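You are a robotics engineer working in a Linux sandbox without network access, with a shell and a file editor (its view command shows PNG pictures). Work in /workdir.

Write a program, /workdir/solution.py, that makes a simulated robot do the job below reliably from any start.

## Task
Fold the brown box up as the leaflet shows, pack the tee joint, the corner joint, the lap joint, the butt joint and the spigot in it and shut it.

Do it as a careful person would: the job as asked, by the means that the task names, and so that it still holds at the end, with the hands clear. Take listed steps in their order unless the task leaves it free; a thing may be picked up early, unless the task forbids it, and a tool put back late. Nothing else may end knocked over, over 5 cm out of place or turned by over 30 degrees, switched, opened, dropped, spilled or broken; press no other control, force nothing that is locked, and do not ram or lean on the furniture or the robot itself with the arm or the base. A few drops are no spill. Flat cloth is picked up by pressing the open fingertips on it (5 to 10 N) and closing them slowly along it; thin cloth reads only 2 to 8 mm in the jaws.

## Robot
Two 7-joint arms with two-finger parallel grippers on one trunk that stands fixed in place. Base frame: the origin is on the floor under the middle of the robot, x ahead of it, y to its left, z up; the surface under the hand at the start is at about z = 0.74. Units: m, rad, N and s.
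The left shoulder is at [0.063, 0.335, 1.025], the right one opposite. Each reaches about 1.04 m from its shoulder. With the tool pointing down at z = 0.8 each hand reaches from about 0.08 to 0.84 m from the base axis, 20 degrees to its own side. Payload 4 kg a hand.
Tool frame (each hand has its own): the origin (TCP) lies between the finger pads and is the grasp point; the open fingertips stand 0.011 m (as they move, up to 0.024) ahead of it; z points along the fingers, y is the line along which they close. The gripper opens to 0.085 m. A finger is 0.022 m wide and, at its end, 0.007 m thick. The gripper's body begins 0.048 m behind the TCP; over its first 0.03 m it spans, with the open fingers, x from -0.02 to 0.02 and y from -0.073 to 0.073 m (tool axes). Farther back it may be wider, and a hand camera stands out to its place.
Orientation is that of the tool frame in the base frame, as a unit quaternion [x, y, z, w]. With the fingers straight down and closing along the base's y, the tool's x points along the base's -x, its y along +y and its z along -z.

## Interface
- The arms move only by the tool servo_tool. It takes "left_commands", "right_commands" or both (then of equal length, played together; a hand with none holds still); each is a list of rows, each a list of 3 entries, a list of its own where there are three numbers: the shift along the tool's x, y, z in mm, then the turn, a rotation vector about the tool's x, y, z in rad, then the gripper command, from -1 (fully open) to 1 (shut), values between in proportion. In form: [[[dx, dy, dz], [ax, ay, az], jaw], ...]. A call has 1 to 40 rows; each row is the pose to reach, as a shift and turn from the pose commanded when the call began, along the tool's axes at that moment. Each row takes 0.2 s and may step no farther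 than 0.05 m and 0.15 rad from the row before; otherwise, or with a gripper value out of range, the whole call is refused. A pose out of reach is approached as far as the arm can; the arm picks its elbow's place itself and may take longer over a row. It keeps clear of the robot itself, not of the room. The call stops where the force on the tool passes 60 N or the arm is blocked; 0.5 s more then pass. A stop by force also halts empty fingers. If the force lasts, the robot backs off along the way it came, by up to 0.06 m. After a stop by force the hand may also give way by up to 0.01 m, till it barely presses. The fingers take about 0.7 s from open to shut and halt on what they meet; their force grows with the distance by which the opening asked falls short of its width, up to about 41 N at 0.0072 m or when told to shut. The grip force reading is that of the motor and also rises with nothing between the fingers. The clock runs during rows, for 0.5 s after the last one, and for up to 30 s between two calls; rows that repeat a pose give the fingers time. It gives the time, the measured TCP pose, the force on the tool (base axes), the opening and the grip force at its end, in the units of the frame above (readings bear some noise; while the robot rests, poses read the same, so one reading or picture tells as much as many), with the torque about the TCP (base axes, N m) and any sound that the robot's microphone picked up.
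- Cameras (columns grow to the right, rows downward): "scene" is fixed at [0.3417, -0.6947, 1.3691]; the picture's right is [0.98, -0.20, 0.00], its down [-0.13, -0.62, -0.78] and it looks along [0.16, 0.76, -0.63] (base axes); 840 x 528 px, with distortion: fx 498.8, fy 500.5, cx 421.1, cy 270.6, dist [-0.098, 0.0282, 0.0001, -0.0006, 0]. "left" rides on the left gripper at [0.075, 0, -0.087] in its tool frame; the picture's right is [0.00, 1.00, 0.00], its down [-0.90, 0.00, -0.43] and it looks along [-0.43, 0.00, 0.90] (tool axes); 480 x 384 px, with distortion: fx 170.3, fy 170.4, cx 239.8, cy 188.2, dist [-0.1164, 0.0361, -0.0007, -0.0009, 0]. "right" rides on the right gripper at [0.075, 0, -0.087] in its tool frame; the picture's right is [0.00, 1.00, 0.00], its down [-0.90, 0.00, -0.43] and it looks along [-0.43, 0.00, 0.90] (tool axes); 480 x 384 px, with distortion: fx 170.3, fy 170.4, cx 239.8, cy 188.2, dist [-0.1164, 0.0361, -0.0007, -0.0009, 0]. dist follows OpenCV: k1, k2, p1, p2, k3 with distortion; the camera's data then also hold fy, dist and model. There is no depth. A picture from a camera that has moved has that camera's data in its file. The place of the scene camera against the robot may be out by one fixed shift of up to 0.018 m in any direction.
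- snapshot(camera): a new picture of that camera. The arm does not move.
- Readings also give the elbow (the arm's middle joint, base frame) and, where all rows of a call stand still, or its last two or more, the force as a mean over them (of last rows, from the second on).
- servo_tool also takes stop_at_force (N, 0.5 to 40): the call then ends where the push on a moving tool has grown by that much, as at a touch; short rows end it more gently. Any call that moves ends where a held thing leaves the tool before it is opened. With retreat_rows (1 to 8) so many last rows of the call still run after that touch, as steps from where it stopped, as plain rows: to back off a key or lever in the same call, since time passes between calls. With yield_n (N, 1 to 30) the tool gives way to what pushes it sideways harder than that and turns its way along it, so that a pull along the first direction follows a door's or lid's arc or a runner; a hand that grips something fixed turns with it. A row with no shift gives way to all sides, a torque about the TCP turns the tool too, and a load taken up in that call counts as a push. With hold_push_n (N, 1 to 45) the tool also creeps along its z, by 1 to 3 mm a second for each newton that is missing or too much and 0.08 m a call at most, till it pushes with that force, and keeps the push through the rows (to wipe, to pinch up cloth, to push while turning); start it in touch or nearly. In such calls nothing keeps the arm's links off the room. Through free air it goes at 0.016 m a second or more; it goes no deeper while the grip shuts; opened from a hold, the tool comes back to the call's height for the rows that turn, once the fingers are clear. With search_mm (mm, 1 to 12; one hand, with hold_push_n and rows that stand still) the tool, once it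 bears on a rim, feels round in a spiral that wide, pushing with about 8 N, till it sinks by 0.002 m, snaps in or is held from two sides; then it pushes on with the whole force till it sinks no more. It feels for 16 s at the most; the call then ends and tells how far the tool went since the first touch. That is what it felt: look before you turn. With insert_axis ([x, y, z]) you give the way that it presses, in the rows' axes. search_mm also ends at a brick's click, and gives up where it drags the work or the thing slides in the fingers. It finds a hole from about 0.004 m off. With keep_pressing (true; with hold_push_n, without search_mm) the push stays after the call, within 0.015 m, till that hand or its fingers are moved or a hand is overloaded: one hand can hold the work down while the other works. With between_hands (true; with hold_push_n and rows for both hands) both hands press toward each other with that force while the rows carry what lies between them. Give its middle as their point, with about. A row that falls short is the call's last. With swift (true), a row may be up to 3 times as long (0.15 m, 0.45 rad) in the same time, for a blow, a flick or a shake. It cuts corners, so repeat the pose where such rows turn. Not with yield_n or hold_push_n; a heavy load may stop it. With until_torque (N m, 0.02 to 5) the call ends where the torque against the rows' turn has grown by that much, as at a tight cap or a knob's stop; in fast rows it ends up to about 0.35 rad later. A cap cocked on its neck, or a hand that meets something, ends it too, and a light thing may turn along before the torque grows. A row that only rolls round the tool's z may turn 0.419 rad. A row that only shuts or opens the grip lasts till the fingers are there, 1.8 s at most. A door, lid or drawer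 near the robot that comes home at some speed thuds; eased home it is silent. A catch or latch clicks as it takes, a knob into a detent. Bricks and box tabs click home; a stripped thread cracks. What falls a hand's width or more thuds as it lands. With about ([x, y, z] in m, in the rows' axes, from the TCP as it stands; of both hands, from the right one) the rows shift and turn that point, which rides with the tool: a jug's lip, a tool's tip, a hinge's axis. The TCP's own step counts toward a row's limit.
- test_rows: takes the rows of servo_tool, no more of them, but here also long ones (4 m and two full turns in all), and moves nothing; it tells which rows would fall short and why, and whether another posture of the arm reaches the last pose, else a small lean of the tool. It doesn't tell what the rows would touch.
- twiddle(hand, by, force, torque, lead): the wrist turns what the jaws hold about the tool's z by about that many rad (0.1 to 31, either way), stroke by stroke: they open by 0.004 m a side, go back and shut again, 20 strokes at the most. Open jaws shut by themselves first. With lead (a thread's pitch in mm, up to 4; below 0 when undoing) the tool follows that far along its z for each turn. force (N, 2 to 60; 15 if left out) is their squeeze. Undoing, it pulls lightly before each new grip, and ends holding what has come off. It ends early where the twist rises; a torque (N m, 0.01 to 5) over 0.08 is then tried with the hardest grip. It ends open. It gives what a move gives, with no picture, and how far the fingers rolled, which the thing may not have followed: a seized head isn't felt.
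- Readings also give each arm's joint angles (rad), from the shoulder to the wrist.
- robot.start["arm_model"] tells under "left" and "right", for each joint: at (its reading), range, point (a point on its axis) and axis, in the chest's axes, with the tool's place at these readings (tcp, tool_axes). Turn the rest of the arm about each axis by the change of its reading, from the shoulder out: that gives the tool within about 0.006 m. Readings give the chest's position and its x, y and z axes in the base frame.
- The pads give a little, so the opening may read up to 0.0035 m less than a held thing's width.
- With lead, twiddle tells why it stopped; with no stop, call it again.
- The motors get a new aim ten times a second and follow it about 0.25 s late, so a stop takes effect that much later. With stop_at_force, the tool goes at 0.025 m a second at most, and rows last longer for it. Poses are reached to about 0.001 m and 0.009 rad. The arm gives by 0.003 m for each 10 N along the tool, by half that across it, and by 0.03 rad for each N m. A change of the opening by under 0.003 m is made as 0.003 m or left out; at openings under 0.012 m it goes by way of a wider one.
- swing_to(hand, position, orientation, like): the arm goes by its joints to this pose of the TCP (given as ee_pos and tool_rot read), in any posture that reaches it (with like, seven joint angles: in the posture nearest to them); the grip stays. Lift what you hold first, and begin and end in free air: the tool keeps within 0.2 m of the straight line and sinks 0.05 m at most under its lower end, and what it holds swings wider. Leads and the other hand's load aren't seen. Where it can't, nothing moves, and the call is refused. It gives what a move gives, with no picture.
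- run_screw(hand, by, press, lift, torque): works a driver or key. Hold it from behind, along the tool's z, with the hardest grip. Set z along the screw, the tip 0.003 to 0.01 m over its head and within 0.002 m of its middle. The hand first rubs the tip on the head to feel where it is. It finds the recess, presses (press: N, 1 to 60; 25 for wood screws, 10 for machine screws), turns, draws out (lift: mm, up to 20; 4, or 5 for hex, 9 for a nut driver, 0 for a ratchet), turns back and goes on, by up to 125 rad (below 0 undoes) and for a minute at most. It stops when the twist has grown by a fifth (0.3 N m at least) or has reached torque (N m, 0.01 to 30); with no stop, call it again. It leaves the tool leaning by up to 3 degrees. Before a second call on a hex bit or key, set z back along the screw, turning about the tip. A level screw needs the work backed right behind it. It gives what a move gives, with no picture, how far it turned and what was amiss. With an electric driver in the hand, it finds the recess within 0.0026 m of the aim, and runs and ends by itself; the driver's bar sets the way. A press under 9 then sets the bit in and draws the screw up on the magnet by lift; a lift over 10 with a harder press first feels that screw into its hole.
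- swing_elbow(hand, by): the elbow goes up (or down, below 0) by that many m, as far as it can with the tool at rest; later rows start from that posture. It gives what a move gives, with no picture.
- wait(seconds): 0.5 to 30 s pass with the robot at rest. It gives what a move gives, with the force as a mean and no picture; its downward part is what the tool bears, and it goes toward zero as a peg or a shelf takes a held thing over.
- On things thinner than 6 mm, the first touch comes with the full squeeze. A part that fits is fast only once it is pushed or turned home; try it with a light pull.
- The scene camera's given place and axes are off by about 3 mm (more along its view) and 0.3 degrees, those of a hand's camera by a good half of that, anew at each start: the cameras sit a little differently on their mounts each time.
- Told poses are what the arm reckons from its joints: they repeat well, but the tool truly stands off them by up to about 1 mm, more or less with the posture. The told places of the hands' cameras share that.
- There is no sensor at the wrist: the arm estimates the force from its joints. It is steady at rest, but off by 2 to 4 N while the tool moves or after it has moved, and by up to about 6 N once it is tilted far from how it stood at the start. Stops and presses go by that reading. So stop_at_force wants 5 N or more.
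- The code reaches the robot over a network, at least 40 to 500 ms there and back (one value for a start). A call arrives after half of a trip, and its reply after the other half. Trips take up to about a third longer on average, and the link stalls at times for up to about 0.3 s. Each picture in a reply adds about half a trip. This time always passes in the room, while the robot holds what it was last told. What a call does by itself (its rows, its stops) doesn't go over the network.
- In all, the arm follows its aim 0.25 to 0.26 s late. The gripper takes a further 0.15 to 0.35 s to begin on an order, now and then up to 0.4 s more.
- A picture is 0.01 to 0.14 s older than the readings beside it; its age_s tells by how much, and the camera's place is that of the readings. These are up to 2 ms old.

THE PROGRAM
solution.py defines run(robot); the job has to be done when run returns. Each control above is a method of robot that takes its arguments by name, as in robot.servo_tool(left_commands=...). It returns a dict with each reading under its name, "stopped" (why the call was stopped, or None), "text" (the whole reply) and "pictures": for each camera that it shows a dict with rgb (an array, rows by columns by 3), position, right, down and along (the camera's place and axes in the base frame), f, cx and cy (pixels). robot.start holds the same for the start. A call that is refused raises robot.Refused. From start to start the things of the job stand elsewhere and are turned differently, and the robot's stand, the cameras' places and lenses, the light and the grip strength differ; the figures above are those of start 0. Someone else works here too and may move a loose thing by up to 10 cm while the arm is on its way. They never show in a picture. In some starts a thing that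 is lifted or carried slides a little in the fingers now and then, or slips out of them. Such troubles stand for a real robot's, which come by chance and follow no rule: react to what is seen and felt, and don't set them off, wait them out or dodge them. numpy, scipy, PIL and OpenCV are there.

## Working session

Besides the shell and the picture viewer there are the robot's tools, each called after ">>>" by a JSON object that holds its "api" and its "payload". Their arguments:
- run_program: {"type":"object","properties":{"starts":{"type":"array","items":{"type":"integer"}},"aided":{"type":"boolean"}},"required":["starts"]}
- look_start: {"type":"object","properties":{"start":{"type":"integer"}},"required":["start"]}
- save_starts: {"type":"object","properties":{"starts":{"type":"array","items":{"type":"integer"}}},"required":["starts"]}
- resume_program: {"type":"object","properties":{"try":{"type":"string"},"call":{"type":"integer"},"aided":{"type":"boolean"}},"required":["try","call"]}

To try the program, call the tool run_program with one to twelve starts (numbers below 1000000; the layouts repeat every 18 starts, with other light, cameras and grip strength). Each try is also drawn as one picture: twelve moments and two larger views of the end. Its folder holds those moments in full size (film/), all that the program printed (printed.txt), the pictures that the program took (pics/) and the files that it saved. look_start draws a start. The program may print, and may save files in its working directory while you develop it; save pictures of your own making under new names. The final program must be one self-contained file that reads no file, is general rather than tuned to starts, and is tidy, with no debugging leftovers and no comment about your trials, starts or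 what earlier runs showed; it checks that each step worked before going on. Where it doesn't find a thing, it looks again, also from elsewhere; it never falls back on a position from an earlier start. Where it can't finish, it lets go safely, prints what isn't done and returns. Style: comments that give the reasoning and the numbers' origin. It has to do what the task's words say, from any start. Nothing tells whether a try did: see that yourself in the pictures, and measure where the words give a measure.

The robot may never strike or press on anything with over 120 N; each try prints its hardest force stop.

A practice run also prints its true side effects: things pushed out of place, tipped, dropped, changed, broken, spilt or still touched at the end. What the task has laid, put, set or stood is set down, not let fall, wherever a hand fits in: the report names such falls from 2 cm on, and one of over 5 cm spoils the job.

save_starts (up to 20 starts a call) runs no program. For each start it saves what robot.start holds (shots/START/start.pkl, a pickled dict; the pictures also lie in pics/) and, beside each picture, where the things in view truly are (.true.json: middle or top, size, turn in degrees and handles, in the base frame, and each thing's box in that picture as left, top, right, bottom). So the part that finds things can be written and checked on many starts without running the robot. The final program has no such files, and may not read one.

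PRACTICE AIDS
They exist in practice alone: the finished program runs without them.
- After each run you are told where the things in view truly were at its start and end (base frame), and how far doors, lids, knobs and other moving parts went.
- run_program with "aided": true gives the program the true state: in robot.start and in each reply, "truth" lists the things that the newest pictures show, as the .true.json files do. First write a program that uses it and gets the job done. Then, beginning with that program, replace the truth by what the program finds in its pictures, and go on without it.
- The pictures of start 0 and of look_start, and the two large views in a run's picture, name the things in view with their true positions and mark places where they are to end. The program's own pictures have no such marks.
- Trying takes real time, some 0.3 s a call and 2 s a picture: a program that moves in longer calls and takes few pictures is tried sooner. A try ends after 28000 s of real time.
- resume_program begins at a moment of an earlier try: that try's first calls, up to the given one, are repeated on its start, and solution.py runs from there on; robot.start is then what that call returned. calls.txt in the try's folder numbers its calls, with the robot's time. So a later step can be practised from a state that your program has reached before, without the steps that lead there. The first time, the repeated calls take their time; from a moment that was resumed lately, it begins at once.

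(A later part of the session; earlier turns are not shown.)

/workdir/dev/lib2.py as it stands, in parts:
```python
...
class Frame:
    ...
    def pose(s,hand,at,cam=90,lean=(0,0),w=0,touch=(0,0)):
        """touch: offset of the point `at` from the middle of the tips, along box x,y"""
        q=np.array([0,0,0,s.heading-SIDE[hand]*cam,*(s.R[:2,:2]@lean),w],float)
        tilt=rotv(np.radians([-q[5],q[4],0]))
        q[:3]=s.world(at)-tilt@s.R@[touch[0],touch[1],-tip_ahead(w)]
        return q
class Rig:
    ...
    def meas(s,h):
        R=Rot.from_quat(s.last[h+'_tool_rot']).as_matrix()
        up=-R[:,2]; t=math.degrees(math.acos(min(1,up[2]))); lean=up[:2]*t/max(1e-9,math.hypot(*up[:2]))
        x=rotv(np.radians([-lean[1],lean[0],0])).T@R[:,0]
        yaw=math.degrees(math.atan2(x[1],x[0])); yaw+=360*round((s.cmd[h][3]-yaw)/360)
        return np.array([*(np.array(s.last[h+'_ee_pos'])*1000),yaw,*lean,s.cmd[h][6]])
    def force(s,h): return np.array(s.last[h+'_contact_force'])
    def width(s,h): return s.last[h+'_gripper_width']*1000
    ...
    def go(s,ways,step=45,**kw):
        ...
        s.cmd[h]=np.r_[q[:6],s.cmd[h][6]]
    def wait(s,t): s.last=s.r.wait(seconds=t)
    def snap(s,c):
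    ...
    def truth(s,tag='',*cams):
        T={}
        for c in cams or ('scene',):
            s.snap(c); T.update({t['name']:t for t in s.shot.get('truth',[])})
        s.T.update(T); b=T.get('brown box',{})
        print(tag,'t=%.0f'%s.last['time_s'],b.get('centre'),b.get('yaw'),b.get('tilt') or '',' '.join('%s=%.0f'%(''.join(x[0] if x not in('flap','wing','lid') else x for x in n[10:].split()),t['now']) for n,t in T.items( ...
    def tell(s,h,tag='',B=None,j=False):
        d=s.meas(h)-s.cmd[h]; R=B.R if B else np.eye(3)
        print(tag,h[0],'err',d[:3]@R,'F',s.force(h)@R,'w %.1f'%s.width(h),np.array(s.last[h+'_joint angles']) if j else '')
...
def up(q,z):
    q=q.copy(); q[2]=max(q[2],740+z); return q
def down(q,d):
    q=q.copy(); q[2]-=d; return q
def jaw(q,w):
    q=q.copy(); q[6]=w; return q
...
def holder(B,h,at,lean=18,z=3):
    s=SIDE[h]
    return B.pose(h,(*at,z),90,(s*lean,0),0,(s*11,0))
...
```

>>> {"api": "resume_program", "payload": {"try": "022_start0", "call": 54, "aided": true}}

```text
start 0: the program ran to its end; ended at 181 s after 19 calls; force stops 0; side effects: sample box inner is still touched; picture: runs/026_start0/film.png
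truly, at the start (base frame, m): brown box middle [0.466, 0.001, 0.741], turned -76.0 degrees; tee joint middle [0.466, 0.426, 0.75], turned 27.0 degrees; brown box inside top [0.468, 0.001, 0.743], turned -76.0 degrees; corner joint middle [0.557, 0.215, 0.75], turned -56.0 degrees; lap joint middle [0.472, 0.324, 0.748], turned 4.0 degrees; butt joint middle [0.445, -0.354, 0.747], turned -83.0 degrees; spigot middle [0.453, -0.209, 0.75], turned -157.0 degrees; brown box right side middle [0.497, -0.121, 0.741], turned to 0.0 degrees (shut 90.0, open 0.0); brown box right back ear middle [0.589, -0.097, 0.741], turned to 0.0 degrees (shut 90.0, open 0.0); brown box right front ear middle [0.402, -0.145, 0.741], turned to -0.0 degrees (shut 90.0, open 0.0); brown box back wall middle [0.559, 0.024, 0.741], turned to -0.0 degrees (shut 90.0, open 0.0); brown box right lid wing middle [0.678, -0.064, 0.741], turned to 0.0 degrees (shut 90.0, open 0.0); brown box front wall middle [0.373, -0.023, 0.741], turned to -0.0 degrees (shut 90.0, open 0.0); brown box wall top middle [0.347, -0.029, 0.741], turned to -0.0 degrees (shut 90.0, open 0.0); brown box lid middle [0.647, 0.046, 0.741], turned to -0.0 degrees (shut 90.0, open 0.0); brown box inner wall middle [0.321, -0.036, 0.741], turned to -0.0 degrees (shut 90.0, open 0.0)
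truly, at the end (base frame, m): brown box middle [0.451, 0.001, 0.741], turned -90.0 degrees; brown box inside top [0.453, 0.001, 0.743], turned -90.0 degrees; corner joint middle [0.6, 0.33, 0.75], turned -56.0 degrees; butt joint middle [0.445, -0.354, 0.747], turned -83.0 degrees; spigot middle [0.56, -0.33, 0.75], turned -157.0 degrees; brown box left front ear middle [0.382, 0.072, 0.765], turned to 90.0 degrees (shut 90.0, open 0.0); brown box left side middle [0.45, 0.101, 0.766], turned to 91.9 degrees (shut 90.0, open 0.0); brown box inner wall middle [0.405, 0.0, 0.789], turned to 86.2 degrees (shut 90.0, open 0.0); brown box right front ear middle [0.383, -0.071, 0.765], turned to 90.0 degrees (shut 90.0, open 0.0); brown box wall top middle [0.381, 0.0, 0.793], turned to 19.3 degrees (shut 90.0, open 0.0); brown box front wall middle [0.38, 0.0, 0.766], turned to 90.5 degrees (shut 90.0, open 0.0); brown box right side middle [0.452, -0.1, 0.766], turned to 91.9 degrees (shut 90.0, open 0.0); brown box left back ear middle [0.519, 0.075, 0.765], turned to 89.0 degrees (shut 90.0, open 0.0); brown box right back ear middle [0.519, -0.073, 0.765], turned to 92.2 degrees (shut 90.0, open 0.0); brown box back wall middle [0.547, 0.001, 0.741], turned to 0.0 degrees (shut 90.0, open 0.0); brown box lid middle [0.637, 0.002, 0.742], turned to -0.0 degrees (shut 90.0, open 0.0)
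truly, parts that move: brown box right side turns from 90 (shut) to 0 (open) degrees: 0 at the start, 0 to 91.9 on the way, 91.9 at the end; brown box right back ear turns from 90 (shut) to 0 (open) degrees: 0 at the start, 0 to 92.2 on the way, 92.2 at the end; brown box right front ear turns from 90 (shut) to 0 (open) degrees: -0 at the start, -0 to 90 on the way, 90 at the end; brown box back wall turns from 90 (shut) to 0 (open) degrees: -0 at the start, -0.5 to 0.1 on the way, 0 at the end; brown box right lid wing turns from 90 (shut) to 0 (open) degrees: 0 at the start, 0 to 0 on the way, 0 at the end; brown box front wall turns from 90 (shut) to 0 (open) degrees: -0 at the start, -0.1 to 90.5 on the way, 90.5 at the end; brown box wall top turns from 90 (shut) to 0 (open) degrees: -0 at the start, -0 to 19.3 on the way, 19.3 at the end; brown box lid turns from 90 (shut) to 0 (open) degrees: -0 at the start, -0 to 0.1 on the way, -0 at the end
push r err [  0.6 -12.3  -0.8] F [ -2.9 -19.9   5.6] w 42.3 
lifted r err [ 0.5 -8.5  1.9] F [  0.2 -13.4   8.4] w 42.0 
hold l err [ 5.1  8.1 18.2] F [ 5.4  3.9 38.1] w 0.0 
gap t=159 [0.451, 0.001, 0.741] -90.0  iw=10 wt=3 ls=92 lbe=89 lfe=89 rfe=89 rbe=92 rs=92
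125 r err [-0.3 -0.9  0.8] F [-0.3  1.7 -0.2] w 39.9 
top t=163 [0.451, 0.001, 0.741] -90.0  iw=71 wt=16 ls=92 fw=10 lbe=89 rfe=89 lfe=89 rbe=92 rs=92
pinched r err [ 0.2 -5.1  2.6] F [-0.8 -6.8  5. ] w 3.3 
raised r err [-0.5 -3.3  5.8] F [ 0.6 -3.6 11.3] w 3.3 
raised t=169 [0.451, 0.001, 0.741] -90.0  iw=33 wt=10 ls=92 lbe=89 fw=78 lfe=89 rfe=89 rs=92 rbe=92
let go t=171 [0.451, 0.001, 0.741] -90.0  ls=92 lbe=89 iw=44 lfe=89 wt=9 fw=37 rfe=89 rbe=92 rs=92
horiz r err [-0.7 -0.3  2.7] F [-2.1 -0.5  3.1] w 0.0 
horiz t=177 [0.451, 0.001, 0.741] -90.0  iw=86 rfe=90 ls=92 wt=19 lbe=89 rs=92 fw=90 lfe=90 rbe=92
straddle l err [-0.1 -0.7 -0.3] F [-0.2 -1.7  0.7] w 85.2 
straddle t=180 [0.451, 0.001, 0.741] -90.0  lfe=90 ls=92 iw=86 rfe=90 wt=19 fw=90 rs=92 lbe=89 rbe=92
```

```bash
cd /workdir; tail -3 runs/026_start0/calls.txt; ls runs/026_start0/pics runs/026_start0/film; cd dev; cat > e11.py <<'EOF'
def run(robot):
    g=Rig(robot); B=Frame(451,0,0)
    h='right'; o='left'
    Q=lambda y,z,l=0: B.pose(h,(52,y,z),90,(6,l))
    def S(yp,z,w): return B.pose(o,(-56,yp,z),90,(0,0),w,(0,-w/2))
    g.cmd[o][6]=85
    for q in ([Q(-35,40,3),Q(-37,35,5)],[Q(-40,29,8),Q(-43,24,10)],[Q(-47,20,12),Q(-52,17,15)],[Q(-57,15,15),Q(-62,14,15)]):
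        g.go({h:q},step=4); g.tell(h,'down',B); g.tell(o,'back',B); g.truth('down',o)
        if g.force(h)[2]>45 or g.last['stopped']: return
    g.go({o:[S(-73.5,20,w) for w in (70,55,42,32,24,18,14,14)]},step=8); g.tell(o,'14',B); g.truth('14',o)
    g.go({o:[B.pose(o,(-56,-68.4,20),90)]*5}); g.tell(o,'shut',B); g.truth('shut',o)
    g.go({h:[Q(-35,30,10),Q(-35,62),Q(-67,62),Q(-67,54),Q(-67,42)]},step=10); g.tell(h,'top',B); g.truth('top',o)
    g.go({h:[Q(-67,100)],o:[B.pose(o,(-56,-68.4,20),90,w=30)]*4}); g.truth('free','left')
    if g.width(o)>28: g.go({o:[B.pose(o,(-56,-68.4,100),90,w=30)]})
    g.truth('end','left','right')
EOF
cat lib2.py e11.py > ../solution.py
```

```text
71 177.2 s snapshot
72 180.3 s servo_tool
73 180.4 s snapshot
runs/026_start0/film:
00_146s.png
01_146s.png
02_155s.png
03_155s.png
04_155s.png
05_166s.png
06_166s.png
07_177s.png
08_177s.png
09_177s.png
10_181s.png
11_181s.png

runs/026_start0/pics:
076_right.json
076_right.png
084_right.json
084_right.png
086_right.json
086_right.png
090_right.json
090_right.png
092_right.json
092_right.png
096_right.json
096_right.png
098_left.json
098_left.png
```

>>> {"api": "resume_program", "payload": {"try": "026_start0", "call": 73, "aided": true}}

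```text
start 0: the program ran to its end; ended at 199 s after 19 calls; force stops 0; side effects: none; picture: runs/027_start0/film.png
truly, at the start (base frame, m): brown box middle [0.466, 0.001, 0.741], turned -76.0 degrees; tee joint middle [0.466, 0.426, 0.75], turned 27.0 degrees; brown box inside top [0.468, 0.001, 0.743], turned -76.0 degrees; corner joint middle [0.557, 0.215, 0.75], turned -56.0 degrees; lap joint middle [0.472, 0.324, 0.748], turned 4.0 degrees; butt joint middle [0.445, -0.354, 0.747], turned -83.0 degrees; spigot middle [0.453, -0.209, 0.75], turned -157.0 degrees; brown box right side middle [0.497, -0.121, 0.741], turned to 0.0 degrees (shut 90.0, open 0.0); brown box right back ear middle [0.589, -0.097, 0.741], turned to 0.0 degrees (shut 90.0, open 0.0); brown box right front ear middle [0.402, -0.145, 0.741], turned to -0.0 degrees (shut 90.0, open 0.0); brown box back wall middle [0.559, 0.024, 0.741], turned to -0.0 degrees (shut 90.0, open 0.0); brown box right lid wing middle [0.678, -0.064, 0.741], turned to 0.0 degrees (shut 90.0, open 0.0); brown box front wall middle [0.373, -0.023, 0.741], turned to -0.0 degrees (shut 90.0, open 0.0); brown box wall top middle [0.347, -0.029, 0.741], turned to -0.0 degrees (shut 90.0, open 0.0); brown box lid middle [0.647, 0.046, 0.741], turned to -0.0 degrees (shut 90.0, open 0.0); brown box inner wall middle [0.321, -0.036, 0.741], turned to -0.0 degrees (shut 90.0, open 0.0)
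truly, at the end (base frame, m): brown box middle [0.46, 0.003, 0.742], turned -90.0 degrees; brown box inside top [0.461, 0.003, 0.743], turned -90.0 degrees; corner joint middle [0.6, 0.33, 0.75], turned -56.0 degrees; lap joint middle [0.472, 0.324, 0.748], turned 4.0 degrees; butt joint middle [0.445, -0.354, 0.747], turned -83.0 degrees; spigot middle [0.56, -0.33, 0.75], turned -157.0 degrees; brown box inner wall middle [0.38, 0.004, 0.794], turned to 78.6 degrees (shut 90.0, open 0.0); brown box right front ear middle [0.39, -0.068, 0.765], turned to 88.6 degrees (shut 90.0, open 0.0); brown box wall top middle [0.358, 0.004, 0.783], turned to 29.4 degrees (shut 90.0, open 0.0); brown box left front ear middle [0.391, 0.075, 0.765], turned to 88.8 degrees (shut 90.0, open 0.0); brown box front wall middle [0.373, 0.004, 0.761], turned to 52.3 degrees (shut 90.0, open 0.0); brown box right side middle [0.459, -0.097, 0.766], turned to 91.8 degrees (shut 90.0, open 0.0); brown box left side middle [0.46, 0.104, 0.766], turned to 91.8 degrees (shut 90.0, open 0.0); brown box right back ear middle [0.526, -0.071, 0.765], turned to 91.5 degrees (shut 90.0, open 0.0); brown box left back ear middle [0.529, 0.076, 0.765], turned to 88.3 degrees (shut 90.0, open 0.0); brown box back wall middle [0.555, 0.003, 0.742], turned to 0.0 degrees (shut 90.0, open 0.0)
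truly, parts that move: brown box right side turns from 90 (shut) to 0 (open) degrees: 0 at the start, 0 to 92 on the way, 91.8 at the end; brown box right back ear turns from 90 (shut) to 0 (open) degrees: 0 at the start, 0 to 92.2 on the way, 91.5 at the end; brown box right front ear turns from 90 (shut) to 0 (open) degrees: -0 at the start, -0 to 90.2 on the way, 88.6 at the end; brown box back wall turns from 90 (shut) to 0 (open) degrees: -0 at the start, -0.8 to 3 on the way, 0 at the end; brown box right lid wing turns from 90 (shut) to 0 (open) degrees: 0 at the start, 0 to 0 on the way, 0 at the end; brown box front wall turns from 90 (shut) to 0 (open) degrees: -0 at the start, -0.1 to 90.7 on the way, 52.3 at the end; brown box wall top turns from 90 (shut) to 0 (open) degrees: -0 at the start, -0 to 57.8 on the way, 29.4 at the end; brown box lid turns from 90 (shut) to 0 (open) degrees: -0 at the start, -0 to 2.9 on the way, -0 at the end
down r err [-0.1  1.3  0.7] F [-0.1  0.7  4.2] w 0.0 
back l err [-0.  -0.2  0.3] F [ 0.3 -2.1  0.2] w 85.2 
down t=182 [0.451, 0.001, 0.741] -90.0  lfe=90 rfe=90 ls=92 iw=105 wt=21 rs=92 fw=90 lbe=89 rbe=92
down r err [-0.1  1.1  0.1] F [-1.7  4.1  3. ] w 0.0 
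back l err [0.  0.  0.2] F [ 0.1 -1.9  0.5] w 85.2 
down t=184 [0.451, 0.0, 0.741] -90.0  lfe=90 rfe=90 ls=92 iw=125 rs=92 wt=21 fw=88 lbe=89 rbe=92
down r err [0.2 1.9 0.3] F [-0.6  3.6  4.1] w 0.0 
back l err [0.3 0.2 0.1] F [ 1.1 -0.5  1.1] w 85.2 
down t=185 [0.448, -0.002, 0.741] -93.0  rfe=90 lfe=90 ls=92 iw=135 rs=92 wt=19 fw=90 lbe=89 rbe=92
down r err [0.5 2.6 0. ] F [0.3 4.4 4. ] w 0.0 
back l err [0.  0.  0.1] F [ 0.5 -1.6  0.4] w 85.2 
down t=187 [0.443, -0.008, 0.741] -98.0  lfe=90 rfe=90 ls=92 iw=136 rs=92 wt=19 fw=90 lbe=89 rbe=92
14 l err [ 0.5 -1.5  0.2] F [ 1.5 -3.1  1.2] w 18.3 
14 t=190 [0.442, -0.005, 0.742] -95.0  lfe=90 rfe=90 wt=31 iw=133 fw=91 rs=92 ls=92 rbe=92 lbe=89
shut l err [ 0.4 -2.3  0.3] F [ 1.5 -3.7  4. ] w 11.1 
shut t=192 [0.446, -0.001, 0.743] -92.0 1 lfe=90 rfe=90 wt=50 iw=126 fw=91 rs=92 ls=92 rbe=92 lbe=89
top r err [-0.6  0.2 11.1] F [ 3.6 -2.1 27.7] w 0.0 
top t=196 [0.451, 0.002, 0.742] -90.0  lfe=90 wt=58 rfe=90 iw=122 fw=91 ls=92 rs=92 lbe=89 rbe=92
free t=198 [0.449, 0.002, 0.742] -90.0  lfe=90 wt=42 iw=112 fw=88 ls=92 rfe=90 rs=92 lbe=89 rbe=92
end t=199 [0.46, 0.003, 0.742] -90.0  iw=79 wt=29 rfe=89 lfe=89 fw=52 rs=92 ls=92 rbe=92 lbe=88
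```

```bash
cd /workdir/dev; cat > e11.py <<'EOF'
def run(robot):
    g=Rig(robot); B=Frame(451,0,0)
    h='right'; o='left'
    Q=lambda y,z,l=0,x=52: B.pose(h,(x,y,z),90,(6,l))
    def S(yp,z,w): return B.pose(o,(-56,yp,z),90,(0,0),w,(0,-w/2))
    g.cmd[o][6]=85
    g.go({h:[Q(-35,40,3),Q(-37,35,5),Q(-40,29,8),Q(-42,25,10)]},step=6)
    g.go({o:[S(-73.5,14,w) for w in (70,55,42,32,24,18,14,11,11)]},step=8); g.tell(o,'11',B); g.truth('11',o)
    g.go({h:[Q(-35,30,10),Q(-35,62),Q(-67,62),Q(-67,54),Q(-67,42)]},step=10); g.tell(h,'top',B); g.truth('top',o)
    g.go({h:[Q(-67,34)]},step=4); g.tell(h,'top',B); g.truth('top',o)
    g.go({o:[B.pose(o,(-56,-68.4,14),90)]*5}); g.tell(o,'shut',B); g.truth('shut',o); print(g.last['text'])
    g.go({o:[S(-73.5,14,16)]*4}); g.tell(o,'16',B); g.truth('16',o)
    g.go({o:[B.pose(o,(-56,-68.4,14),90)]*5}); g.tell(o,'shut',B); g.truth('shut',o)
    g.go({h:[Q(-67,100)]}); g.truth('off top',o)
    g.go({o:[S(-73.5,14,30)]*4}); g.truth('free','left')
    g.go({o:[S(-73.5,100,30)]})
    g.truth('end','left','right')
EOF
cat lib2.py e11.py > ../solution.py
```

```text
(no output)
```

>>> {"api": "resume_program", "payload": {"try": "026_start0", "call": 73, "aided": true}}

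```text
start 0: the program ran to its end; ended at 201 s after 20 calls; force stops 0; side effects: none; picture: runs/028_start0/film.png
truly, at the start (base frame, m): brown box middle [0.466, 0.001, 0.741], turned -76.0 degrees; tee joint middle [0.466, 0.426, 0.75], turned 27.0 degrees; brown box inside top [0.468, 0.001, 0.743], turned -76.0 degrees; corner joint middle [0.557, 0.215, 0.75], turned -56.0 degrees; lap joint middle [0.472, 0.324, 0.748], turned 4.0 degrees; butt joint middle [0.445, -0.354, 0.747], turned -83.0 degrees; spigot middle [0.453, -0.209, 0.75], turned -157.0 degrees; brown box right side middle [0.497, -0.121, 0.741], turned to 0.0 degrees (shut 90.0, open 0.0); brown box right back ear middle [0.589, -0.097, 0.741], turned to 0.0 degrees (shut 90.0, open 0.0); brown box right front ear middle [0.402, -0.145, 0.741], turned to -0.0 degrees (shut 90.0, open 0.0); brown box back wall middle [0.559, 0.024, 0.741], turned to -0.0 degrees (shut 90.0, open 0.0); brown box right lid wing middle [0.678, -0.064, 0.741], turned to 0.0 degrees (shut 90.0, open 0.0); brown box front wall middle [0.373, -0.023, 0.741], turned to -0.0 degrees (shut 90.0, open 0.0); brown box wall top middle [0.347, -0.029, 0.741], turned to -0.0 degrees (shut 90.0, open 0.0); brown box lid middle [0.647, 0.046, 0.741], turned to -0.0 degrees (shut 90.0, open 0.0); brown box inner wall middle [0.321, -0.036, 0.741], turned to -0.0 degrees (shut 90.0, open 0.0)
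truly, at the end (base frame, m): brown box middle [0.47, 0.01, 0.741], turned -89.0 degrees; brown box inside top [0.471, 0.01, 0.743], turned -89.0 degrees; corner joint middle [0.6, 0.33, 0.75], turned -56.0 degrees; butt joint middle [0.445, -0.354, 0.747], turned -83.0 degrees; spigot middle [0.56, -0.33, 0.75], turned -157.0 degrees; brown box inner wall middle [0.391, 0.008, 0.794], turned to 71.6 degrees (shut 90.0, open 0.0); brown box wall top middle [0.369, 0.008, 0.783], turned to 38.2 degrees (shut 90.0, open 0.0); brown box right front ear middle [0.402, -0.063, 0.765], turned to 88.7 degrees (shut 90.0, open 0.0); brown box left front ear middle [0.399, 0.08, 0.765], turned to 88.9 degrees (shut 90.0, open 0.0); brown box front wall middle [0.383, 0.008, 0.761], turned to 52.2 degrees (shut 90.0, open 0.0); brown box left side middle [0.467, 0.111, 0.766], turned to 91.7 degrees (shut 90.0, open 0.0); brown box right side middle [0.472, -0.091, 0.766], turned to 91.7 degrees (shut 90.0, open 0.0); brown box left back ear middle [0.537, 0.085, 0.765], turned to 88.1 degrees (shut 90.0, open 0.0); brown box right back ear middle [0.539, -0.063, 0.765], turned to 91.5 degrees (shut 90.0, open 0.0); brown box back wall middle [0.565, 0.012, 0.742], turned to 0.4 degrees (shut 90.0, open 0.0); brown box lid middle [0.656, 0.014, 0.742], turned to -0.6 degrees (shut 90.0, open 0.0)
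truly, parts that move: brown box right side turns from 90 (shut) to 0 (open) degrees: 0 at the start, 0 to 91.9 on the way, 91.7 at the end; brown box right back ear turns from 90 (shut) to 0 (open) degrees: 0 at the start, 0 to 92.2 on the way, 91.5 at the end; brown box right front ear turns from 90 (shut) to 0 (open) degrees: -0 at the start, -0 to 90.2 on the way, 88.7 at the end; brown box back wall turns from 90 (shut) to 0 (open) degrees: -0 at the start, -1.7 to 2.2 on the way, 0.4 at the end; brown box right lid wing turns from 90 (shut) to 0 (open) degrees: 0 at the start, 0 to 0.6 on the way, 0.6 at the end; brown box front wall turns from 90 (shut) to 0 (open) degrees: -0 at the start, -0 to 90.7 on the way, 52.2 at the end; brown box wall top turns from 90 (shut) to 0 (open) degrees: -0 at the start, -0 to 73.3 on the way, 38.2 at the end; brown box lid turns from 90 (shut) to 0 (open) degrees: -0 at the start, -0.8 to 1.9 on the way, -0.6 at the end
11 l err [-0.4  0.3  0.1] F [ 1.4 -0.7 -0.3] w 14.4 
11 t=186 [0.45, 0.001, 0.753] -90.0 1 rfe=90 iw=128 fw=91 rs=92 wt=45 ls=92 rbe=92 lbe=89 bw=-2
top r err [-0.2  1.9  8.8] F [ 2.4  1.1 20.1] w 0.0 
top t=189 [0.446, 0.001, 0.747] -92.0 3 rfe=90 iw=124 fw=91 wt=50 ls=92 rs=92 rbe=92 lbe=89
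top r err [-0.7  2.4 16.3] F [ 3.9 -2.  36.8] w 0.0 
top t=190 [0.446, 0.001, 0.746] -92.0 2 rfe=90 iw=124 fw=91 wt=51 ls=92 rs=92 rbe=92 lbe=89
shut l err [-2.  -2.4 -4.3] F [ -3.4  -3.3 -10.7] w 9.6 
shut t=192 [0.447, 0.001, 0.746] -92.0 2 lfe=90 rfe=90 fw=91 iw=121 wt=58 ls=92 rs=92 rbe=92 lbe=88
time_s: 192.5
left_ee_pos: [0.3802, 0.058, 0.7735]
left_tool_rot: [0.714, 0.7, -0.001, -0.002]
left_contact_force: [-3.3, 3.4, -10.7]
left_mean force: [-3.34, 3.26, -10.97]
left_ft_torque: [0.05, 0.07, -0.47]
left_gripper_width: 0.0096
left_grasp_force: 35.3
left_joint angles: [0.792, 0.674, 0.134, 1.939, -0.164, 0.543, -2.098]
left_elbow: [0.2479, 0.1458, 1.3527]
right_ee_pos: [0.3876, -0.0538, 0.8134]
right_tool_rot: [-0.705, 0.707, 0.037, 0.039]
right_contact_force: [-0.1, -3.5, 35.2]
right_mean force: [-0.33, -3.51, 35.24]
right_ft_torque: [-0.37, 0.56, 0.23]
right_gripper_width: 0.0
right_grasp_force: 32.5
right_joint angles: [0.661, 0.571, 0.035, 1.962, -0.199, 0.552, -2.039]
right_elbow: [0.243, -0.1951, 1.3789]
left joints allow a turn about the tool's z of: [6.283, -1.745]
chest position: [-0.0004, 0.0002, 1.0248]
chest axes: [[1.0, 0.0, 0.0004], [0.0, 1.0, 0.0], [-0.0004, 0.0, 1.0]]
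16 l err [ 0.6 -0.4  0.2] F [ 0.9 -3.3 -2.3] w 15.6 
16 t=194 [0.449, -0.001, 0.742] -93.0  lfe=90 rfe=90 iw=98 wt=73 fw=89 ls=92 rs=92 rbe=92 lbe=88
shut l err [ 0.3 -0.5  0.5] F [ 0.5 -3.   1.9] w 9.9 
shut t=196 [0.448, 0.0, 0.742] -93.0  lfe=90 rfe=90 iw=110 wt=70 fw=90 ls=92 rs=92 rbe=92 lbe=88
off top t=197 [0.452, 0.003, 0.742] -91.0  lfe=90 iw=110 wt=70 fw=90 ls=92 rfe=90 rs=92 lbe=88 rbe=92
free t=199 [0.457, 0.003, 0.742] -90.0  iw=102 fw=88 wt=54 ls=92 rfe=90 rs=92 lbe=88 rbe=92
end t=200 [0.47, 0.01, 0.741] -89.0  iw=72 wt=38 rfe=89 lfe=89 fw=52 ls=92 rs=92 lbe=88 rbe=92
```

```bash
cd /workdir/dev; tail -1 ../runs/025_start0/calls.txt; cat > e11.py <<'EOF'
def run(robot):
    g=Rig(robot); B=Frame(455,3,2)
    h='right'; o='left'
    Q=lambda y,z,l=0,x=52: B.pose(h,(x,y,z),90,(6,l))
    def S(yp,z,w): return B.pose(o,(-56,yp,z),90,(0,0),w,(0,-w/2))
    g.go({h:[jaw(up(g.cmd[h],120),0),Q(-140,100),Q(-140,20)]})
    g.go({h:[Q(-115,22),Q(-95,36),Q(-80,40),Q(-77,52),Q(-66,56),Q(-50,53),Q(-38,48),Q(-34,44)]},step=10); g.tell(h,'horiz',B); g.truth('horiz',h)
    g.go({o:[up(holder(B,o,(-20,35)),95),S(-96,72,85),S(-96,50,85),S(-96,20,85),S(-80,20,85),S(-73.5,20,85)]},step=25); g.tell(o,'straddle',B); g.truth('straddle',o)
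    g.go({h:[Q(-35,40,3),Q(-37,35,5),Q(-40,29,8),Q(-42,25,10)]},step=6); g.tell(h,'down',B); g.truth('down',o)
    g.go({h:[Q(-44,20,12),Q(-47,16,12)]},step=6); g.tell(h,'down',B); g.truth('down',o)
    g.go({o:[S(-73.5,z,w) for z,w in ((20,70),(20,55),(18,42),(14,32),(10,24),(8,18),(8,14),(8,11),(8,11))]},step=8); g.tell(o,'11',B); g.truth('11',o)
    g.go({h:[Q(-35,30,10),Q(-35,62),Q(-67,62),Q(-67,54),Q(-67,42)]},step=10); g.tell(h,'top',B); g.truth('top',o)
    g.go({o:[B.pose(o,(-56,-68.4,8),90)]*5}); g.tell(o,'shut',B); g.truth('shut',o)
    g.go({h:[Q(-67,100)]})
    g.go({o:[S(-73.5,14,30)]*4}); g.truth('free','left')
    g.go({o:[S(-73.5,100,30)]})
    g.truth('end','left','right')
EOF
cat lib2.py e11.py > ../solution.py
```

```text
71 181.3 s snapshot
```

>>> {"api": "resume_program", "payload": {"try": "025_start0", "call": 71, "aided": true}}

```text
start 0: the program ran to its end; ended at 208 s after 21 calls; force stops 0; side effects: none; picture: runs/029_start0/film.png
truly, at the start (base frame, m): brown box middle [0.466, 0.001, 0.741], turned -76.0 degrees; tee joint middle [0.466, 0.426, 0.75], turned 27.0 degrees; brown box inside top [0.468, 0.001, 0.743], turned -76.0 degrees; corner joint middle [0.557, 0.215, 0.75], turned -56.0 degrees; lap joint middle [0.472, 0.324, 0.748], turned 4.0 degrees; butt joint middle [0.445, -0.354, 0.747], turned -83.0 degrees; spigot middle [0.453, -0.209, 0.75], turned -157.0 degrees; brown box right side middle [0.497, -0.121, 0.741], turned to 0.0 degrees (shut 90.0, open 0.0); brown box right back ear middle [0.589, -0.097, 0.741], turned to 0.0 degrees (shut 90.0, open 0.0); brown box right front ear middle [0.402, -0.145, 0.741], turned to -0.0 degrees (shut 90.0, open 0.0); brown box back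 wall middle [0.559, 0.024, 0.741], turned to -0.0 degrees (shut 90.0, open 0.0); brown box right lid wing middle [0.678, -0.064, 0.741], turned to 0.0 degrees (shut 90.0, open 0.0); brown box front wall middle [0.373, -0.023, 0.741], turned to -0.0 degrees (shut 90.0, open 0.0); brown box wall top middle [0.347, -0.029, 0.741], turned to -0.0 degrees (shut 90.0, open 0.0); brown box lid middle [0.647, 0.046, 0.741], turned to -0.0 degrees (shut 90.0, open 0.0); brown box inner wall middle [0.321, -0.036, 0.741], turned to -0.0 degrees (shut 90.0, open 0.0)
truly, at the end (base frame, m): brown box middle [0.446, 0.004, 0.742], turned -86.0 degrees; brown box inside top [0.448, 0.004, 0.743], turned -86.0 degrees; corner joint middle [0.6, 0.33, 0.75], turned -56.0 degrees; butt joint middle [0.445, -0.354, 0.747], turned -83.0 degrees; spigot middle [0.56, -0.33, 0.75], turned -157.0 degrees; brown box left front ear middle [0.373, 0.071, 0.766], turned to 89.0 degrees (shut 90.0, open 0.0); brown box inner wall middle [0.336, -0.004, 0.781], turned to 2.8 degrees (shut 90.0, open 0.0); brown box right front ear middle [0.382, -0.073, 0.765], turned to 88.4 degrees (shut 90.0, open 0.0); brown box left side middle [0.439, 0.105, 0.766], turned to 89.9 degrees (shut 90.0, open 0.0); brown box front wall middle [0.351, -0.003, 0.746], turned to 11.8 degrees (shut 90.0, open 0.0); brown box wall top middle [0.329, -0.004, 0.755], turned to 91.4 degrees (shut 90.0, open 0.0); brown box right side middle [0.453, -0.097, 0.766], turned to 91.2 degrees (shut 90.0, open 0.0); brown box left back ear middle [0.51, 0.083, 0.766], turned to 88.7 degrees (shut 90.0, open 0.0); brown box right back ear middle [0.519, -0.066, 0.765], turned to 91.8 degrees (shut 90.0, open 0.0); brown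 box back wall middle [0.542, 0.01, 0.742], turned to -0.0 degrees (shut 90.0, open 0.0); brown box lid middle [0.632, 0.017, 0.742], turned to 0.0 degrees (shut 90.0, open 0.0)
truly, parts that move: brown box right side turns from 90 (shut) to 0 (open) degrees: 0 at the start, 0 to 91.9 on the way, 91.2 at the end; brown box right back ear turns from 90 (shut) to 0 (open) degrees: 0 at the start, 0 to 92.2 on the way, 91.8 at the end; brown box right front ear turns from 90 (shut) to 0 (open) degrees: -0 at the start, -0 to 97 on the way, 88.4 at the end; brown box back wall turns from 90 (shut) to 0 (open) degrees: -0 at the start, -1.6 to 2.8 on the way, -0 at the end; brown box right lid wing turns from 90 (shut) to 0 (open) degrees: 0 at the start, 0 to 0 on the way, 0 at the end; brown box front wall turns from 90 (shut) to 0 (open) degrees: -0 at the start, -1.7 to 66.6 on the way, 11.8 at the end; brown box wall top turns from 90 (shut) to 0 (open) degrees: -0 at the start, -0 to 153.9 on the way, 91.4 at the end; brown box lid turns from 90 (shut) to 0 (open) degrees: -0 at the start, -0.5 to 0.2 on the way, 0 at the end
horiz r err [-0.7  9.1  4. ] F [-0.2  0.8  0.5] w 0.0 
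horiz t=188 [0.459, 0.001, 0.741] -86.0  rfe=89 lbe=89 iw=3 rs=91 rbe=92 ls=91 fw=44 wt=92 lfe=89
straddle l err [ -1.5  -4.8 -11.6] F [-3.2  1.4  9. ] w 85.2 
straddle t=192 [0.447, 0.004, 0.743] -86.0 1 lfe=94 ls=91 rs=91 rfe=88 fw=1 lbe=89 iw=4 rbe=92 wt=115 bw=-2
down r err [-0.2  9.3  5.2] F [-1.3  2.  -0.3] w 0.0 
down t=193 [0.447, 0.004, 0.743] -86.0 1 lfe=94 ls=91 rs=91 rfe=88 fw=1 rbe=92 lbe=89 iw=4 wt=115 bw=-2
down r err [-1.2  9.8  4.1] F [-2.1  2.3  1. ] w 0.0 
down t=195 [0.447, 0.004, 0.743] -86.0 1 lfe=94 rfe=88 ls=91 rs=91 fw=1 lbe=89 rbe=92 iw=4 wt=115 bw=-2
11 l err [-2.   2.5 -4.8] F [-5.5 10.5 25.5] w 11.1 
11 t=198 [0.447, 0.004, 0.742] -86.0  lfe=107 rfe=88 rs=91 ls=91 iw=5 wt=124 rbe=92 lbe=89
top r err [-0.6  9.7  3.9] F [-1.4  1.9  0.6] w 0.0 
top t=202 [0.447, 0.004, 0.742] -86.0  lfe=107 rfe=88 ls=91 iw=5 rs=91 wt=124 lbe=89 rbe=92
shut l err [-1.  -4.6 -3.2] F [-5.8  1.4 29.2] w 6.9 
shut t=204 [0.447, 0.004, 0.742] -86.0  lfe=98 rfe=88 iw=5 fw=-2 ls=90 rs=91 wt=120 rbe=92 lbe=89
free t=207 [0.446, 0.004, 0.742] -86.0  lfe=103 ls=90 iw=5 wt=120 rfe=88 lbe=89 rs=91 rbe=92
end t=208 [0.446, 0.004, 0.742] -86.0  lfe=89 iw=3 rfe=88 ls=90 fw=12 wt=91 rs=91 lbe=89 rbe=92
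```

```bash
cd /workdir/dev; python3 - <<'EOF'
s=open('lib2.py').read()
s=s.replace("    def wait(s,t)","""    def sync(s,h):
        s.cmd[h]=s.meas(h)
    def wait(s,t)""")
open('lib2.py','w').write(s)
EOF
cat > e11.py <<'EOF'
def run(robot):
    g=Rig(robot); B=Frame(455,3,2)
    h='right'; o='left'
    Q=lambda y,z,l=0,x=52: B.pose(h,(x,y,z),90,(6,l))
    def S(yp,z,w): return B.pose(o,(-56,yp,z),90,(0,0),w,(0,-w/2))
    g.go({h:[jaw(up(g.cmd[h],120),0),Q(-140,100)]}); g.tell(h,'free',B); g.sync(h)
    g.go({h:[Q(-140,20)]}); g.tell(h,'free',B)
    g.go({h:[Q(-115,22),Q(-95,36),Q(-80,40),Q(-77,50),Q(-68,54),Q(-58,52),Q(-50,46),Q(-46,38),Q(-44,33)]},step=10); g.tell(h,'hooked',B); g.truth('hooked',h)
    g.go({o:[up(holder(B,o,(-20,35)),105),S(-96,85,85)]}); g.tell(o,'free',B); g.sync(o)
    g.go({o:[S(-96,50,85),S(-96,10,85),S(-80,10,85),S(-73.5,10,85)]},step=25); g.tell(o,'straddle',B); g.truth('straddle',o)
    g.go({h:[Q(-44,26,6),Q(-45,21,10)]},step=6); g.tell(h,'down',B); g.truth('down',o)
    g.go({o:[S(-73.5,10,w) for w in (70,55,42,34,28,28,28)]},step=8); g.tell(o,'28',B); g.truth('28',o)
    g.go({h:[Q(-35,30,10),Q(-35,62),Q(-67,62),Q(-67,54),Q(-67,44)]},step=10); g.tell(h,'top',B); g.truth('top',o)
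    g.go({o:[S(-73.5,10,w) for w in (22,17,13,13,13)]},step=8); g.tell(o,'13',B); g.truth('13',o)
    g.go({o:[B.pose(o,(-56,-68.4,10),90)]*5}); g.tell(o,'shut',B); g.truth('shut',o)
    g.go({h:[Q(-67,100)]})
    g.go({o:[B.pose(o,(-56,-68.4,10),90,w=30)]*4}); g.truth('free','left')
    g.go({o:[B.pose(o,(-56,-68.4,100),90,w=30)]})
    g.truth('end','left','right')
EOF
cat lib2.py e11.py > ../solution.py
```

```text
(no output)
```

>>> {"api": "resume_program", "payload": {"try": "025_start0", "call": 71, "aided": true}}

```text
start 0: the program ran to its end; ended at 209 s after 23 calls; force stops 0; side effects: sample box front is still touched; sample box inner is still touched; picture: runs/030_start0/film.png
truly, at the start (base frame, m): brown box middle [0.466, 0.001, 0.741], turned -76.0 degrees; tee joint middle [0.466, 0.426, 0.75], turned 27.0 degrees; brown box inside top [0.468, 0.001, 0.743], turned -76.0 degrees; corner joint middle [0.557, 0.215, 0.75], turned -56.0 degrees; lap joint middle [0.472, 0.324, 0.748], turned 4.0 degrees; butt joint middle [0.445, -0.354, 0.747], turned -83.0 degrees; spigot middle [0.453, -0.209, 0.75], turned -157.0 degrees; brown box right side middle [0.497, -0.121, 0.741], turned to 0.0 degrees (shut 90.0, open 0.0); brown box right back ear middle [0.589, -0.097, 0.741], turned to 0.0 degrees (shut 90.0, open 0.0); brown box right front ear middle [0.402, -0.145, 0.741], turned to -0.0 degrees (shut 90.0, open 0.0); brown box back wall middle [0.559, 0.024, 0.741], turned to -0.0 degrees (shut 90.0, open 0.0); brown box right lid wing middle [0.678, -0.064, 0.741], turned to 0.0 degrees (shut 90.0, open 0.0); brown box front wall middle [0.373, -0.023, 0.741], turned to -0.0 degrees (shut 90.0, open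 0.0); brown box wall top middle [0.347, -0.029, 0.741], turned to -0.0 degrees (shut 90.0, open 0.0); brown box lid middle [0.647, 0.046, 0.741], turned to -0.0 degrees (shut 90.0, open 0.0); brown box inner wall middle [0.321, -0.036, 0.741], turned to -0.0 degrees (shut 90.0, open 0.0)
truly, at the end (base frame, m): brown box middle [0.452, 0.025, 0.81], turned -85.0 degrees; brown box inside top [0.454, 0.025, 0.811], turned -85.0 degrees; corner joint middle [0.6, 0.33, 0.75], turned -56.0 degrees; butt joint middle [0.445, -0.354, 0.747], turned -83.0 degrees; spigot middle [0.56, -0.33, 0.75], turned -157.0 degrees; brown box left front ear middle [0.383, 0.076, 0.865], turned to 88.7 degrees (shut 90.0, open 0.0); brown box inner wall middle [0.393, 0.001, 0.864], turned to 20.0 degrees (shut 90.0, open 0.0); brown box front wall middle [0.373, 0.008, 0.84], turned to 57.1 degrees (shut 90.0, open 0.0); brown box wall top middle [0.367, -0.001, 0.862], turned to 93.2 degrees (shut 90.0, open 0.0); brown box right front ear middle [0.394, -0.058, 0.817], turned to 88.7 degrees (shut 90.0, open 0.0); brown box left side middle [0.448, 0.112, 0.867], turned to 91.6 degrees (shut 90.0, open 0.0); brown box right side middle [0.465, -0.077, 0.798], turned to 91.6 degrees (shut 90.0, open 0.0); brown box left back ear middle [0.518, 0.096, 0.847], turned to 88.5 degrees (shut 90.0, open 0.0); brown box right back ear middle [0.528, -0.042, 0.798], turned to 91.7 degrees (shut 90.0, open 0.0); brown box back wall middle [0.547, 0.038, 0.798], turned to 2.1 degrees (shut 90.0, open 0.0); brown box lid middle [0.636, 0.048, 0.791], turned to 1.4 degrees (shut 90.0, open 0.0)
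truly, parts that move: brown box right side turns from 90 (shut) to 0 (open) degrees: 0 at the start, 0 to 92.2 on the way, 91.6 at the end; brown box right back ear turns from 90 (shut) to 0 (open) degrees: 0 at the start, 0 to 92.1 on the way, 91.7 at the end; brown box right front ear turns from 90 (shut) to 0 (open) degrees: -0 at the start, -0 to 111.8 on the way, 88.7 at the end; brown box back wall turns from 90 (shut) to 0 (open) degrees: -0 at the start, -0 to 2.1 on the way, 2.1 at the end; brown box right lid wing turns from 90 (shut) to 0 (open) degrees: 0 at the start, 0 to 0 on the way, 0 at the end; brown box front wall turns from 90 (shut) to 0 (open) degrees: -0 at the start, -0 to 74 on the way, 57.1 at the end; brown box wall top turns from 90 (shut) to 0 (open) degrees: -0 at the start, -0 to 93.2 on the way, 93.2 at the end; brown box lid turns from 90 (shut) to 0 (open) degrees: -0 at the start, -0 to 1.4 on the way, 1.4 at the end
free r err [0.1 8.1 2.2] F [-1.4  1.9  0. ] w 0.0 
free r err [ 0.1 -0.4 -0.1] F [ 0.1  2.9 -0.3] w 0.0 
hooked r err [-2.2 -5.1 16.5] F [  2.6 -15.1  36.7] w 0.0 
hooked t=189 [0.456, 0.002, 0.741] -87.0  rfe=100 iw=27 wt=86 lbe=89 fw=69 rs=91 rbe=92 ls=92 lfe=100
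free l err [ -0.2  -9.5 -16.8] F [-0.1 -0.5  1.9] w 85.2 
straddle l err [-1.2 -3.9 -0.9] F [-2.8 -8.4  2.6] w 85.5 
straddle t=193 [0.462, -0.001, 0.741] -91.0  lfe=111 rfe=112 iw=30 ls=92 wt=83 fw=73 rs=92 lbe=89 rbe=92
down r err [-2.   4.  26.8] F [ 3.2 -5.1 52.8] w 0.0 
down t=194 [0.462, -0.001, 0.741] -91.0  lfe=112 rfe=112 iw=29 ls=92 wt=83 fw=73 rs=92 lbe=89 rbe=92
28 l err [-1.3  2.8 -7.6] F [  1.4   6.  -11.9] w 56.7 
28 t=197 [0.457, 0.003, 0.742] -88.0 1 lfe=112 rfe=112 iw=29 fw=74 wt=83 ls=92 rs=92 rbe=92 lbe=89
top r err [-1.5  0.4  7.9] F [ 1.  -0.4 16.4] w 0.0 
top t=200 [0.463, 0.004, 0.746] -87.0 3 lfe=89 rfe=89 iw=23 wt=88 fw=66 ls=92 rs=92 lbe=89 rbe=92
13 l err [-1.   3.7 -3.2] F [-0.1  5.1 -5.7] w 56.1 
13 t=202 [0.46, 0.006, 0.747] -86.0 3 lfe=89 rfe=89 iw=20 wt=91 fw=66 ls=92 rs=92 lbe=89 rbe=92
shut l err [-1.   4.3 -2.3] F [ 0.   5.8 -5.5] w 56.1 
shut t=204 [0.46, 0.006, 0.747] -86.0 3 lfe=89 rfe=89 iw=20 wt=91 fw=66 ls=92 rs=92 lbe=89 rbe=92
free t=208 [0.452, 0.004, 0.749] -87.0 3 lfe=89 fw=66 iw=20 wt=90 ls=92 rfe=89 rs=92 lbe=89 rbe=92
end t=209 [0.452, 0.026, 0.81] -85.0 21 lfe=89 iw=20 fw=57 wt=93 rfe=89 ls=92 rs=92 lbe=88 rbe=92 bw=2
```

```bash
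cd /workdir/dev; tail -14 ../runs/028_start0/calls.txt | tr '\n' ';'; cat > e11.py <<'EOF'
def run(robot):
    g=Rig(robot)
    h='right'; o='left'; B=Frame(449,-1,-3)
    g.cmd[o][6]=16
    def W(w): return jaw(g.cmd[o],w)
    g.go({h:[down(g.cmd[h],8)]},step=3); g.tell(h,'top',B); g.truth('top',o)
    g.wait(5); g.truth('dwell',o)
    for w in (13,10,16,0,16,0):
        g.go({o:[W(w)]*5}); g.tell(o,w,B); g.tell(h,'top',B); g.truth(w,o)
    g.go({h:[down(g.cmd[h],-70)]}); g.truth('off top',o)
    g.go({o:[W(30)]*4}); g.truth('free','left')
EOF
cat lib2.py e11.py > ../solution.py
```

```text
80 190.4 s snapshot;81 192.5 s servo_tool;82 192.7 s snapshot;83 194.2 s servo_tool;84 194.4 s snapshot;85 196.1 s servo_tool;86 196.2 s snapshot;87 197.3 s servo_tool;88 197.4 s snapshot;89 199.0 s servo_tool;90 199.1 s snapshot;91 200.2 s servo_tool;92 200.3 s snapshot;93 200.5 s snapshot;
```

>>> {"api": "resume_program", "payload": {"try": "028_start0", "call": 84, "aided": true}}

```text
start 0: the program ran to its end; ended at 218 s after 20 calls; force stops 0; side effects: sample box inner is still touched; picture: runs/031_start0/film.png
truly, at the start (base frame, m): brown box middle [0.466, 0.001, 0.741], turned -76.0 degrees; tee joint middle [0.466, 0.426, 0.75], turned 27.0 degrees; brown box inside top [0.468, 0.001, 0.743], turned -76.0 degrees; corner joint middle [0.557, 0.215, 0.75], turned -56.0 degrees; lap joint middle [0.472, 0.324, 0.748], turned 4.0 degrees; butt joint middle [0.445, -0.354, 0.747], turned -83.0 degrees; spigot middle [0.453, -0.209, 0.75], turned -157.0 degrees; brown box right side middle [0.497, -0.121, 0.741], turned to 0.0 degrees (shut 90.0, open 0.0); brown box right back ear middle [0.589, -0.097, 0.741], turned to 0.0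 degrees (shut 90.0, open 0.0); brown box right front ear middle [0.402, -0.145, 0.741], turned to -0.0 degrees (shut 90.0, open 0.0); brown box back wall middle [0.559, 0.024, 0.741], turned to -0.0 degrees (shut 90.0, open 0.0); brown box right lid wing middle [0.678, -0.064, 0.741], turned to 0.0 degrees (shut 90.0, open 0.0); brown box front wall middle [0.373, -0.023, 0.741], turned to -0.0 degrees (shut 90.0, open 0.0); brown box wall top middle [0.347, -0.029, 0.741], turned to -0.0 degrees (shut 90.0, open 0.0); brown box lid middle [0.647, 0.046, 0.741], turned to -0.0 degrees (shut 90.0, open 0.0); brown box inner wall middle [0.321, -0.036, 0.741], turned to -0.0 degrees (shut 90.0, open 0.0)
truly, at the end (base frame, m): brown box middle [0.452, 0.004, 0.741], turned -90.0 degrees; brown box inside top [0.454, 0.004, 0.743], turned -90.0 degrees; corner joint middle [0.6, 0.33, 0.75], turned -56.0 degrees; lap joint middle [0.472, 0.324, 0.748], turned 4.0 degrees; butt joint middle [0.445, -0.354, 0.747], turned -83.0 degrees; spigot middle [0.56, -0.33, 0.75], turned -157.0 degrees; brown box inner wall middle [0.394, 0.003, 0.772], turned to 101.1 degrees (shut 90.0, open 0.0); brown box wall top middle [0.382, 0.003, 0.791], turned to 57.5 degrees (shut 90.0, open 0.0); brown box front wall middle [0.38, 0.003, 0.766], turned to 88.0 degrees (shut 90.0, open 0.0); brown box left side middle [0.452, 0.104, 0.766], turned to 91.7 degrees (shut 90.0, open 0.0); brown box right side middle [0.452, -0.097, 0.766], turned to 91.8 degrees (shut 90.0, open 0.0); brown box left back ear middle [0.521, 0.078, 0.765], turned to 88.4 degrees (shut 90.0, open 0.0); brown box right back ear middle [0.52, -0.07, 0.765], turned to 91.8 degrees (shut 90.0, open 0.0);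 brown box back wall middle [0.548, 0.004, 0.742], turned to 0.0 degrees (shut 90.0, open 0.0); brown box lid middle [0.638, 0.004, 0.742], turned to -0.0 degrees (shut 90.0, open 0.0); brown box left lid wing middle [0.641, 0.119, 0.742], turned to 0.1 degrees (shut 90.0, open 0.0)
truly, parts that move: brown box right side turns from 90 (shut) to 0 (open) degrees: 0 at the start, 0 to 91.9 on the way, 91.8 at the end; brown box right back ear turns from 90 (shut) to 0 (open) degrees: 0 at the start, 0 to 92.2 on the way, 91.8 at the end; brown box right front ear turns from 90 (shut) to 0 (open) degrees: -0 at the start, -0 to 90.2 on the way, 89.6 at the end; brown box back wall turns from 90 (shut) to 0 (open) degrees: -0 at the start, -1.7 to 0.8 on the way, 0 at the end; brown box right lid wing turns from 90 (shut) to 0 (open) degrees: 0 at the start, 0 to 0.6 on the way, 0.6 at the end; brown box front wall turns from 90 (shut) to 0 (open) degrees: -0 at the start, -0 to 90.7 on the way, 88 at the end; brown box wall top turns from 90 (shut) to 0 (open) degrees: -0 at the start, -0 to 73.8 on the way, 57.5 at the end; brown box lid turns from 90 (shut) to 0 (open) degrees: -0 at the start, -0.8 to 0.1 on the way, -0 at the end
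top r err [-0.   0.1  7.9] F [ 3.5 -0.3 43.8] w 0.0 
top t=196 [0.449, -0.001, 0.741] -93.0  lfe=90 rfe=90 iw=98 wt=74 fw=89 ls=92 rs=92 rbe=92 lbe=88
dwell t=202 [0.449, 0.0, 0.741] -93.0  lfe=90 rfe=90 iw=98 wt=74 fw=89 ls=92 rs=92 rbe=92 lbe=88
13 l err [-0.4  0.2  0. ] F [ 3.1 -1.1 -0.6] w 15.6 
top r err [-0.4  0.2  7.9] F [ 2.9 -0.2 43.8] w 0.0 
13 t=204 [0.449, 0.0, 0.741] -93.0  lfe=90 rfe=90 iw=98 wt=74 fw=89 ls=92 rs=92 rbe=92 lbe=88
10 l err [-0.4  0.1  0.1] F [ 3.1 -0.9 -0.5] w 15.3 
top r err [-0.5  0.3  7.9] F [ 2.7 -0.2 43.8] w 0.0 
10 t=206 [0.449, 0.0, 0.741] -93.0  rfe=90 iw=99 wt=73 fw=89 ls=92 rs=92 rbe=92 lbe=88
16 l err [-0.7  0.1  0. ] F [-0.4 -1.1  0.7] w 15.9 
top r err [-0.5  0.3  7.9] F [ 2.6 -0.1 43.4] w 0.0 
16 t=208 [0.449, 0.0, 0.741] -93.0  lfe=90 rfe=90 iw=98 wt=74 fw=89 ls=92 rs=92 rbe=92 lbe=88
0 l err [-0.5 -2.   0.2] F [-1.  -2.4  1.5] w 9.9 
top r err [-0.9  1.   8.1] F [ 3.   0.8 43.5] w 0.0 
0 t=210 [0.449, 0.0, 0.742] -93.0  lfe=90 rfe=90 iw=110 wt=71 fw=90 ls=92 rs=92 rbe=92 lbe=88
16 l err [-1.  -0.1 -0.2] F [-0.6 -0.9  1.7] w 16.5 
top r err [-0.8  0.9  8.2] F [ 2.8  0.3 43.8] w 0.0 
16 t=212 [0.449, 0.0, 0.741] -93.0  lfe=90 rfe=90 iw=108 wt=70 fw=90 ls=92 rs=92 rbe=92 lbe=88
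0 l err [-0.6 -2.4  0.2] F [ 0.3 -4.2  1.7] w 9.6 
top r err [-1.   1.1  8.2] F [ 2.6  0.7 43.4] w 0.0 
0 t=214 [0.449, 0.0, 0.741] -93.0  lfe=90 rfe=90 iw=110 wt=70 fw=90 ls=92 rs=92 rbe=92 lbe=88
off top t=216 [0.455, 0.003, 0.742] -90.0  lfe=90 iw=110 wt=70 fw=90 ls=92 rfe=90 rs=92 lbe=88 rbe=92
free t=218 [0.452, 0.004, 0.741] -90.0  iw=101 wt=58 fw=88 ls=92 rfe=90 rs=92 lbe=88 rbe=92
```

```bash
cd /workdir; ls runs/031_start0/pics runs/028_start0/pics | tr '\n' ' '; python3 - <<'EOF'
import cv2,glob
fs=sorted(glob.glob('/workdir/runs/031_start0/pics/*left.png'))
ims=[cv2.resize(cv2.imread(f)[60:330,60:420],None,fx=2,fy=2,interpolation=cv2.INTER_CUBIC) for f in (fs[0],fs[5],fs[-2],fs[-1])]
import numpy as np
cv2.imwrite('/workdir/pics/m.png',np.vstack([np.hstack(ims[:2]),np.hstack(ims[2:])]))
EOF
```

```text
runs/028_start0/pics: 100_left.json 100_left.png 103_left.json 103_left.png 105_left.json 105_left.png 108_left.json 108_left.png 110_left.json 110_left.png 112_left.json 112_left.png 114_left.json 114_left.png 116_left.json 116_left.png 118_left.json 118_left.png 120_left.json 120_left.png 121_right.json 121_right.png  runs/031_start0/pics: 113_left.json 113_left.png 115_left.json 115_left.png 118_left.json 118_left.png 120_left.json 120_left.png 122_left.json 122_left.png 124_left.json 124_left.png 126_left.json 126_left.png 128_left.json 128_left.png 131_left.json 131_left.png 133_left.json 133_left.png 135_left.json 135_left.png 
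```

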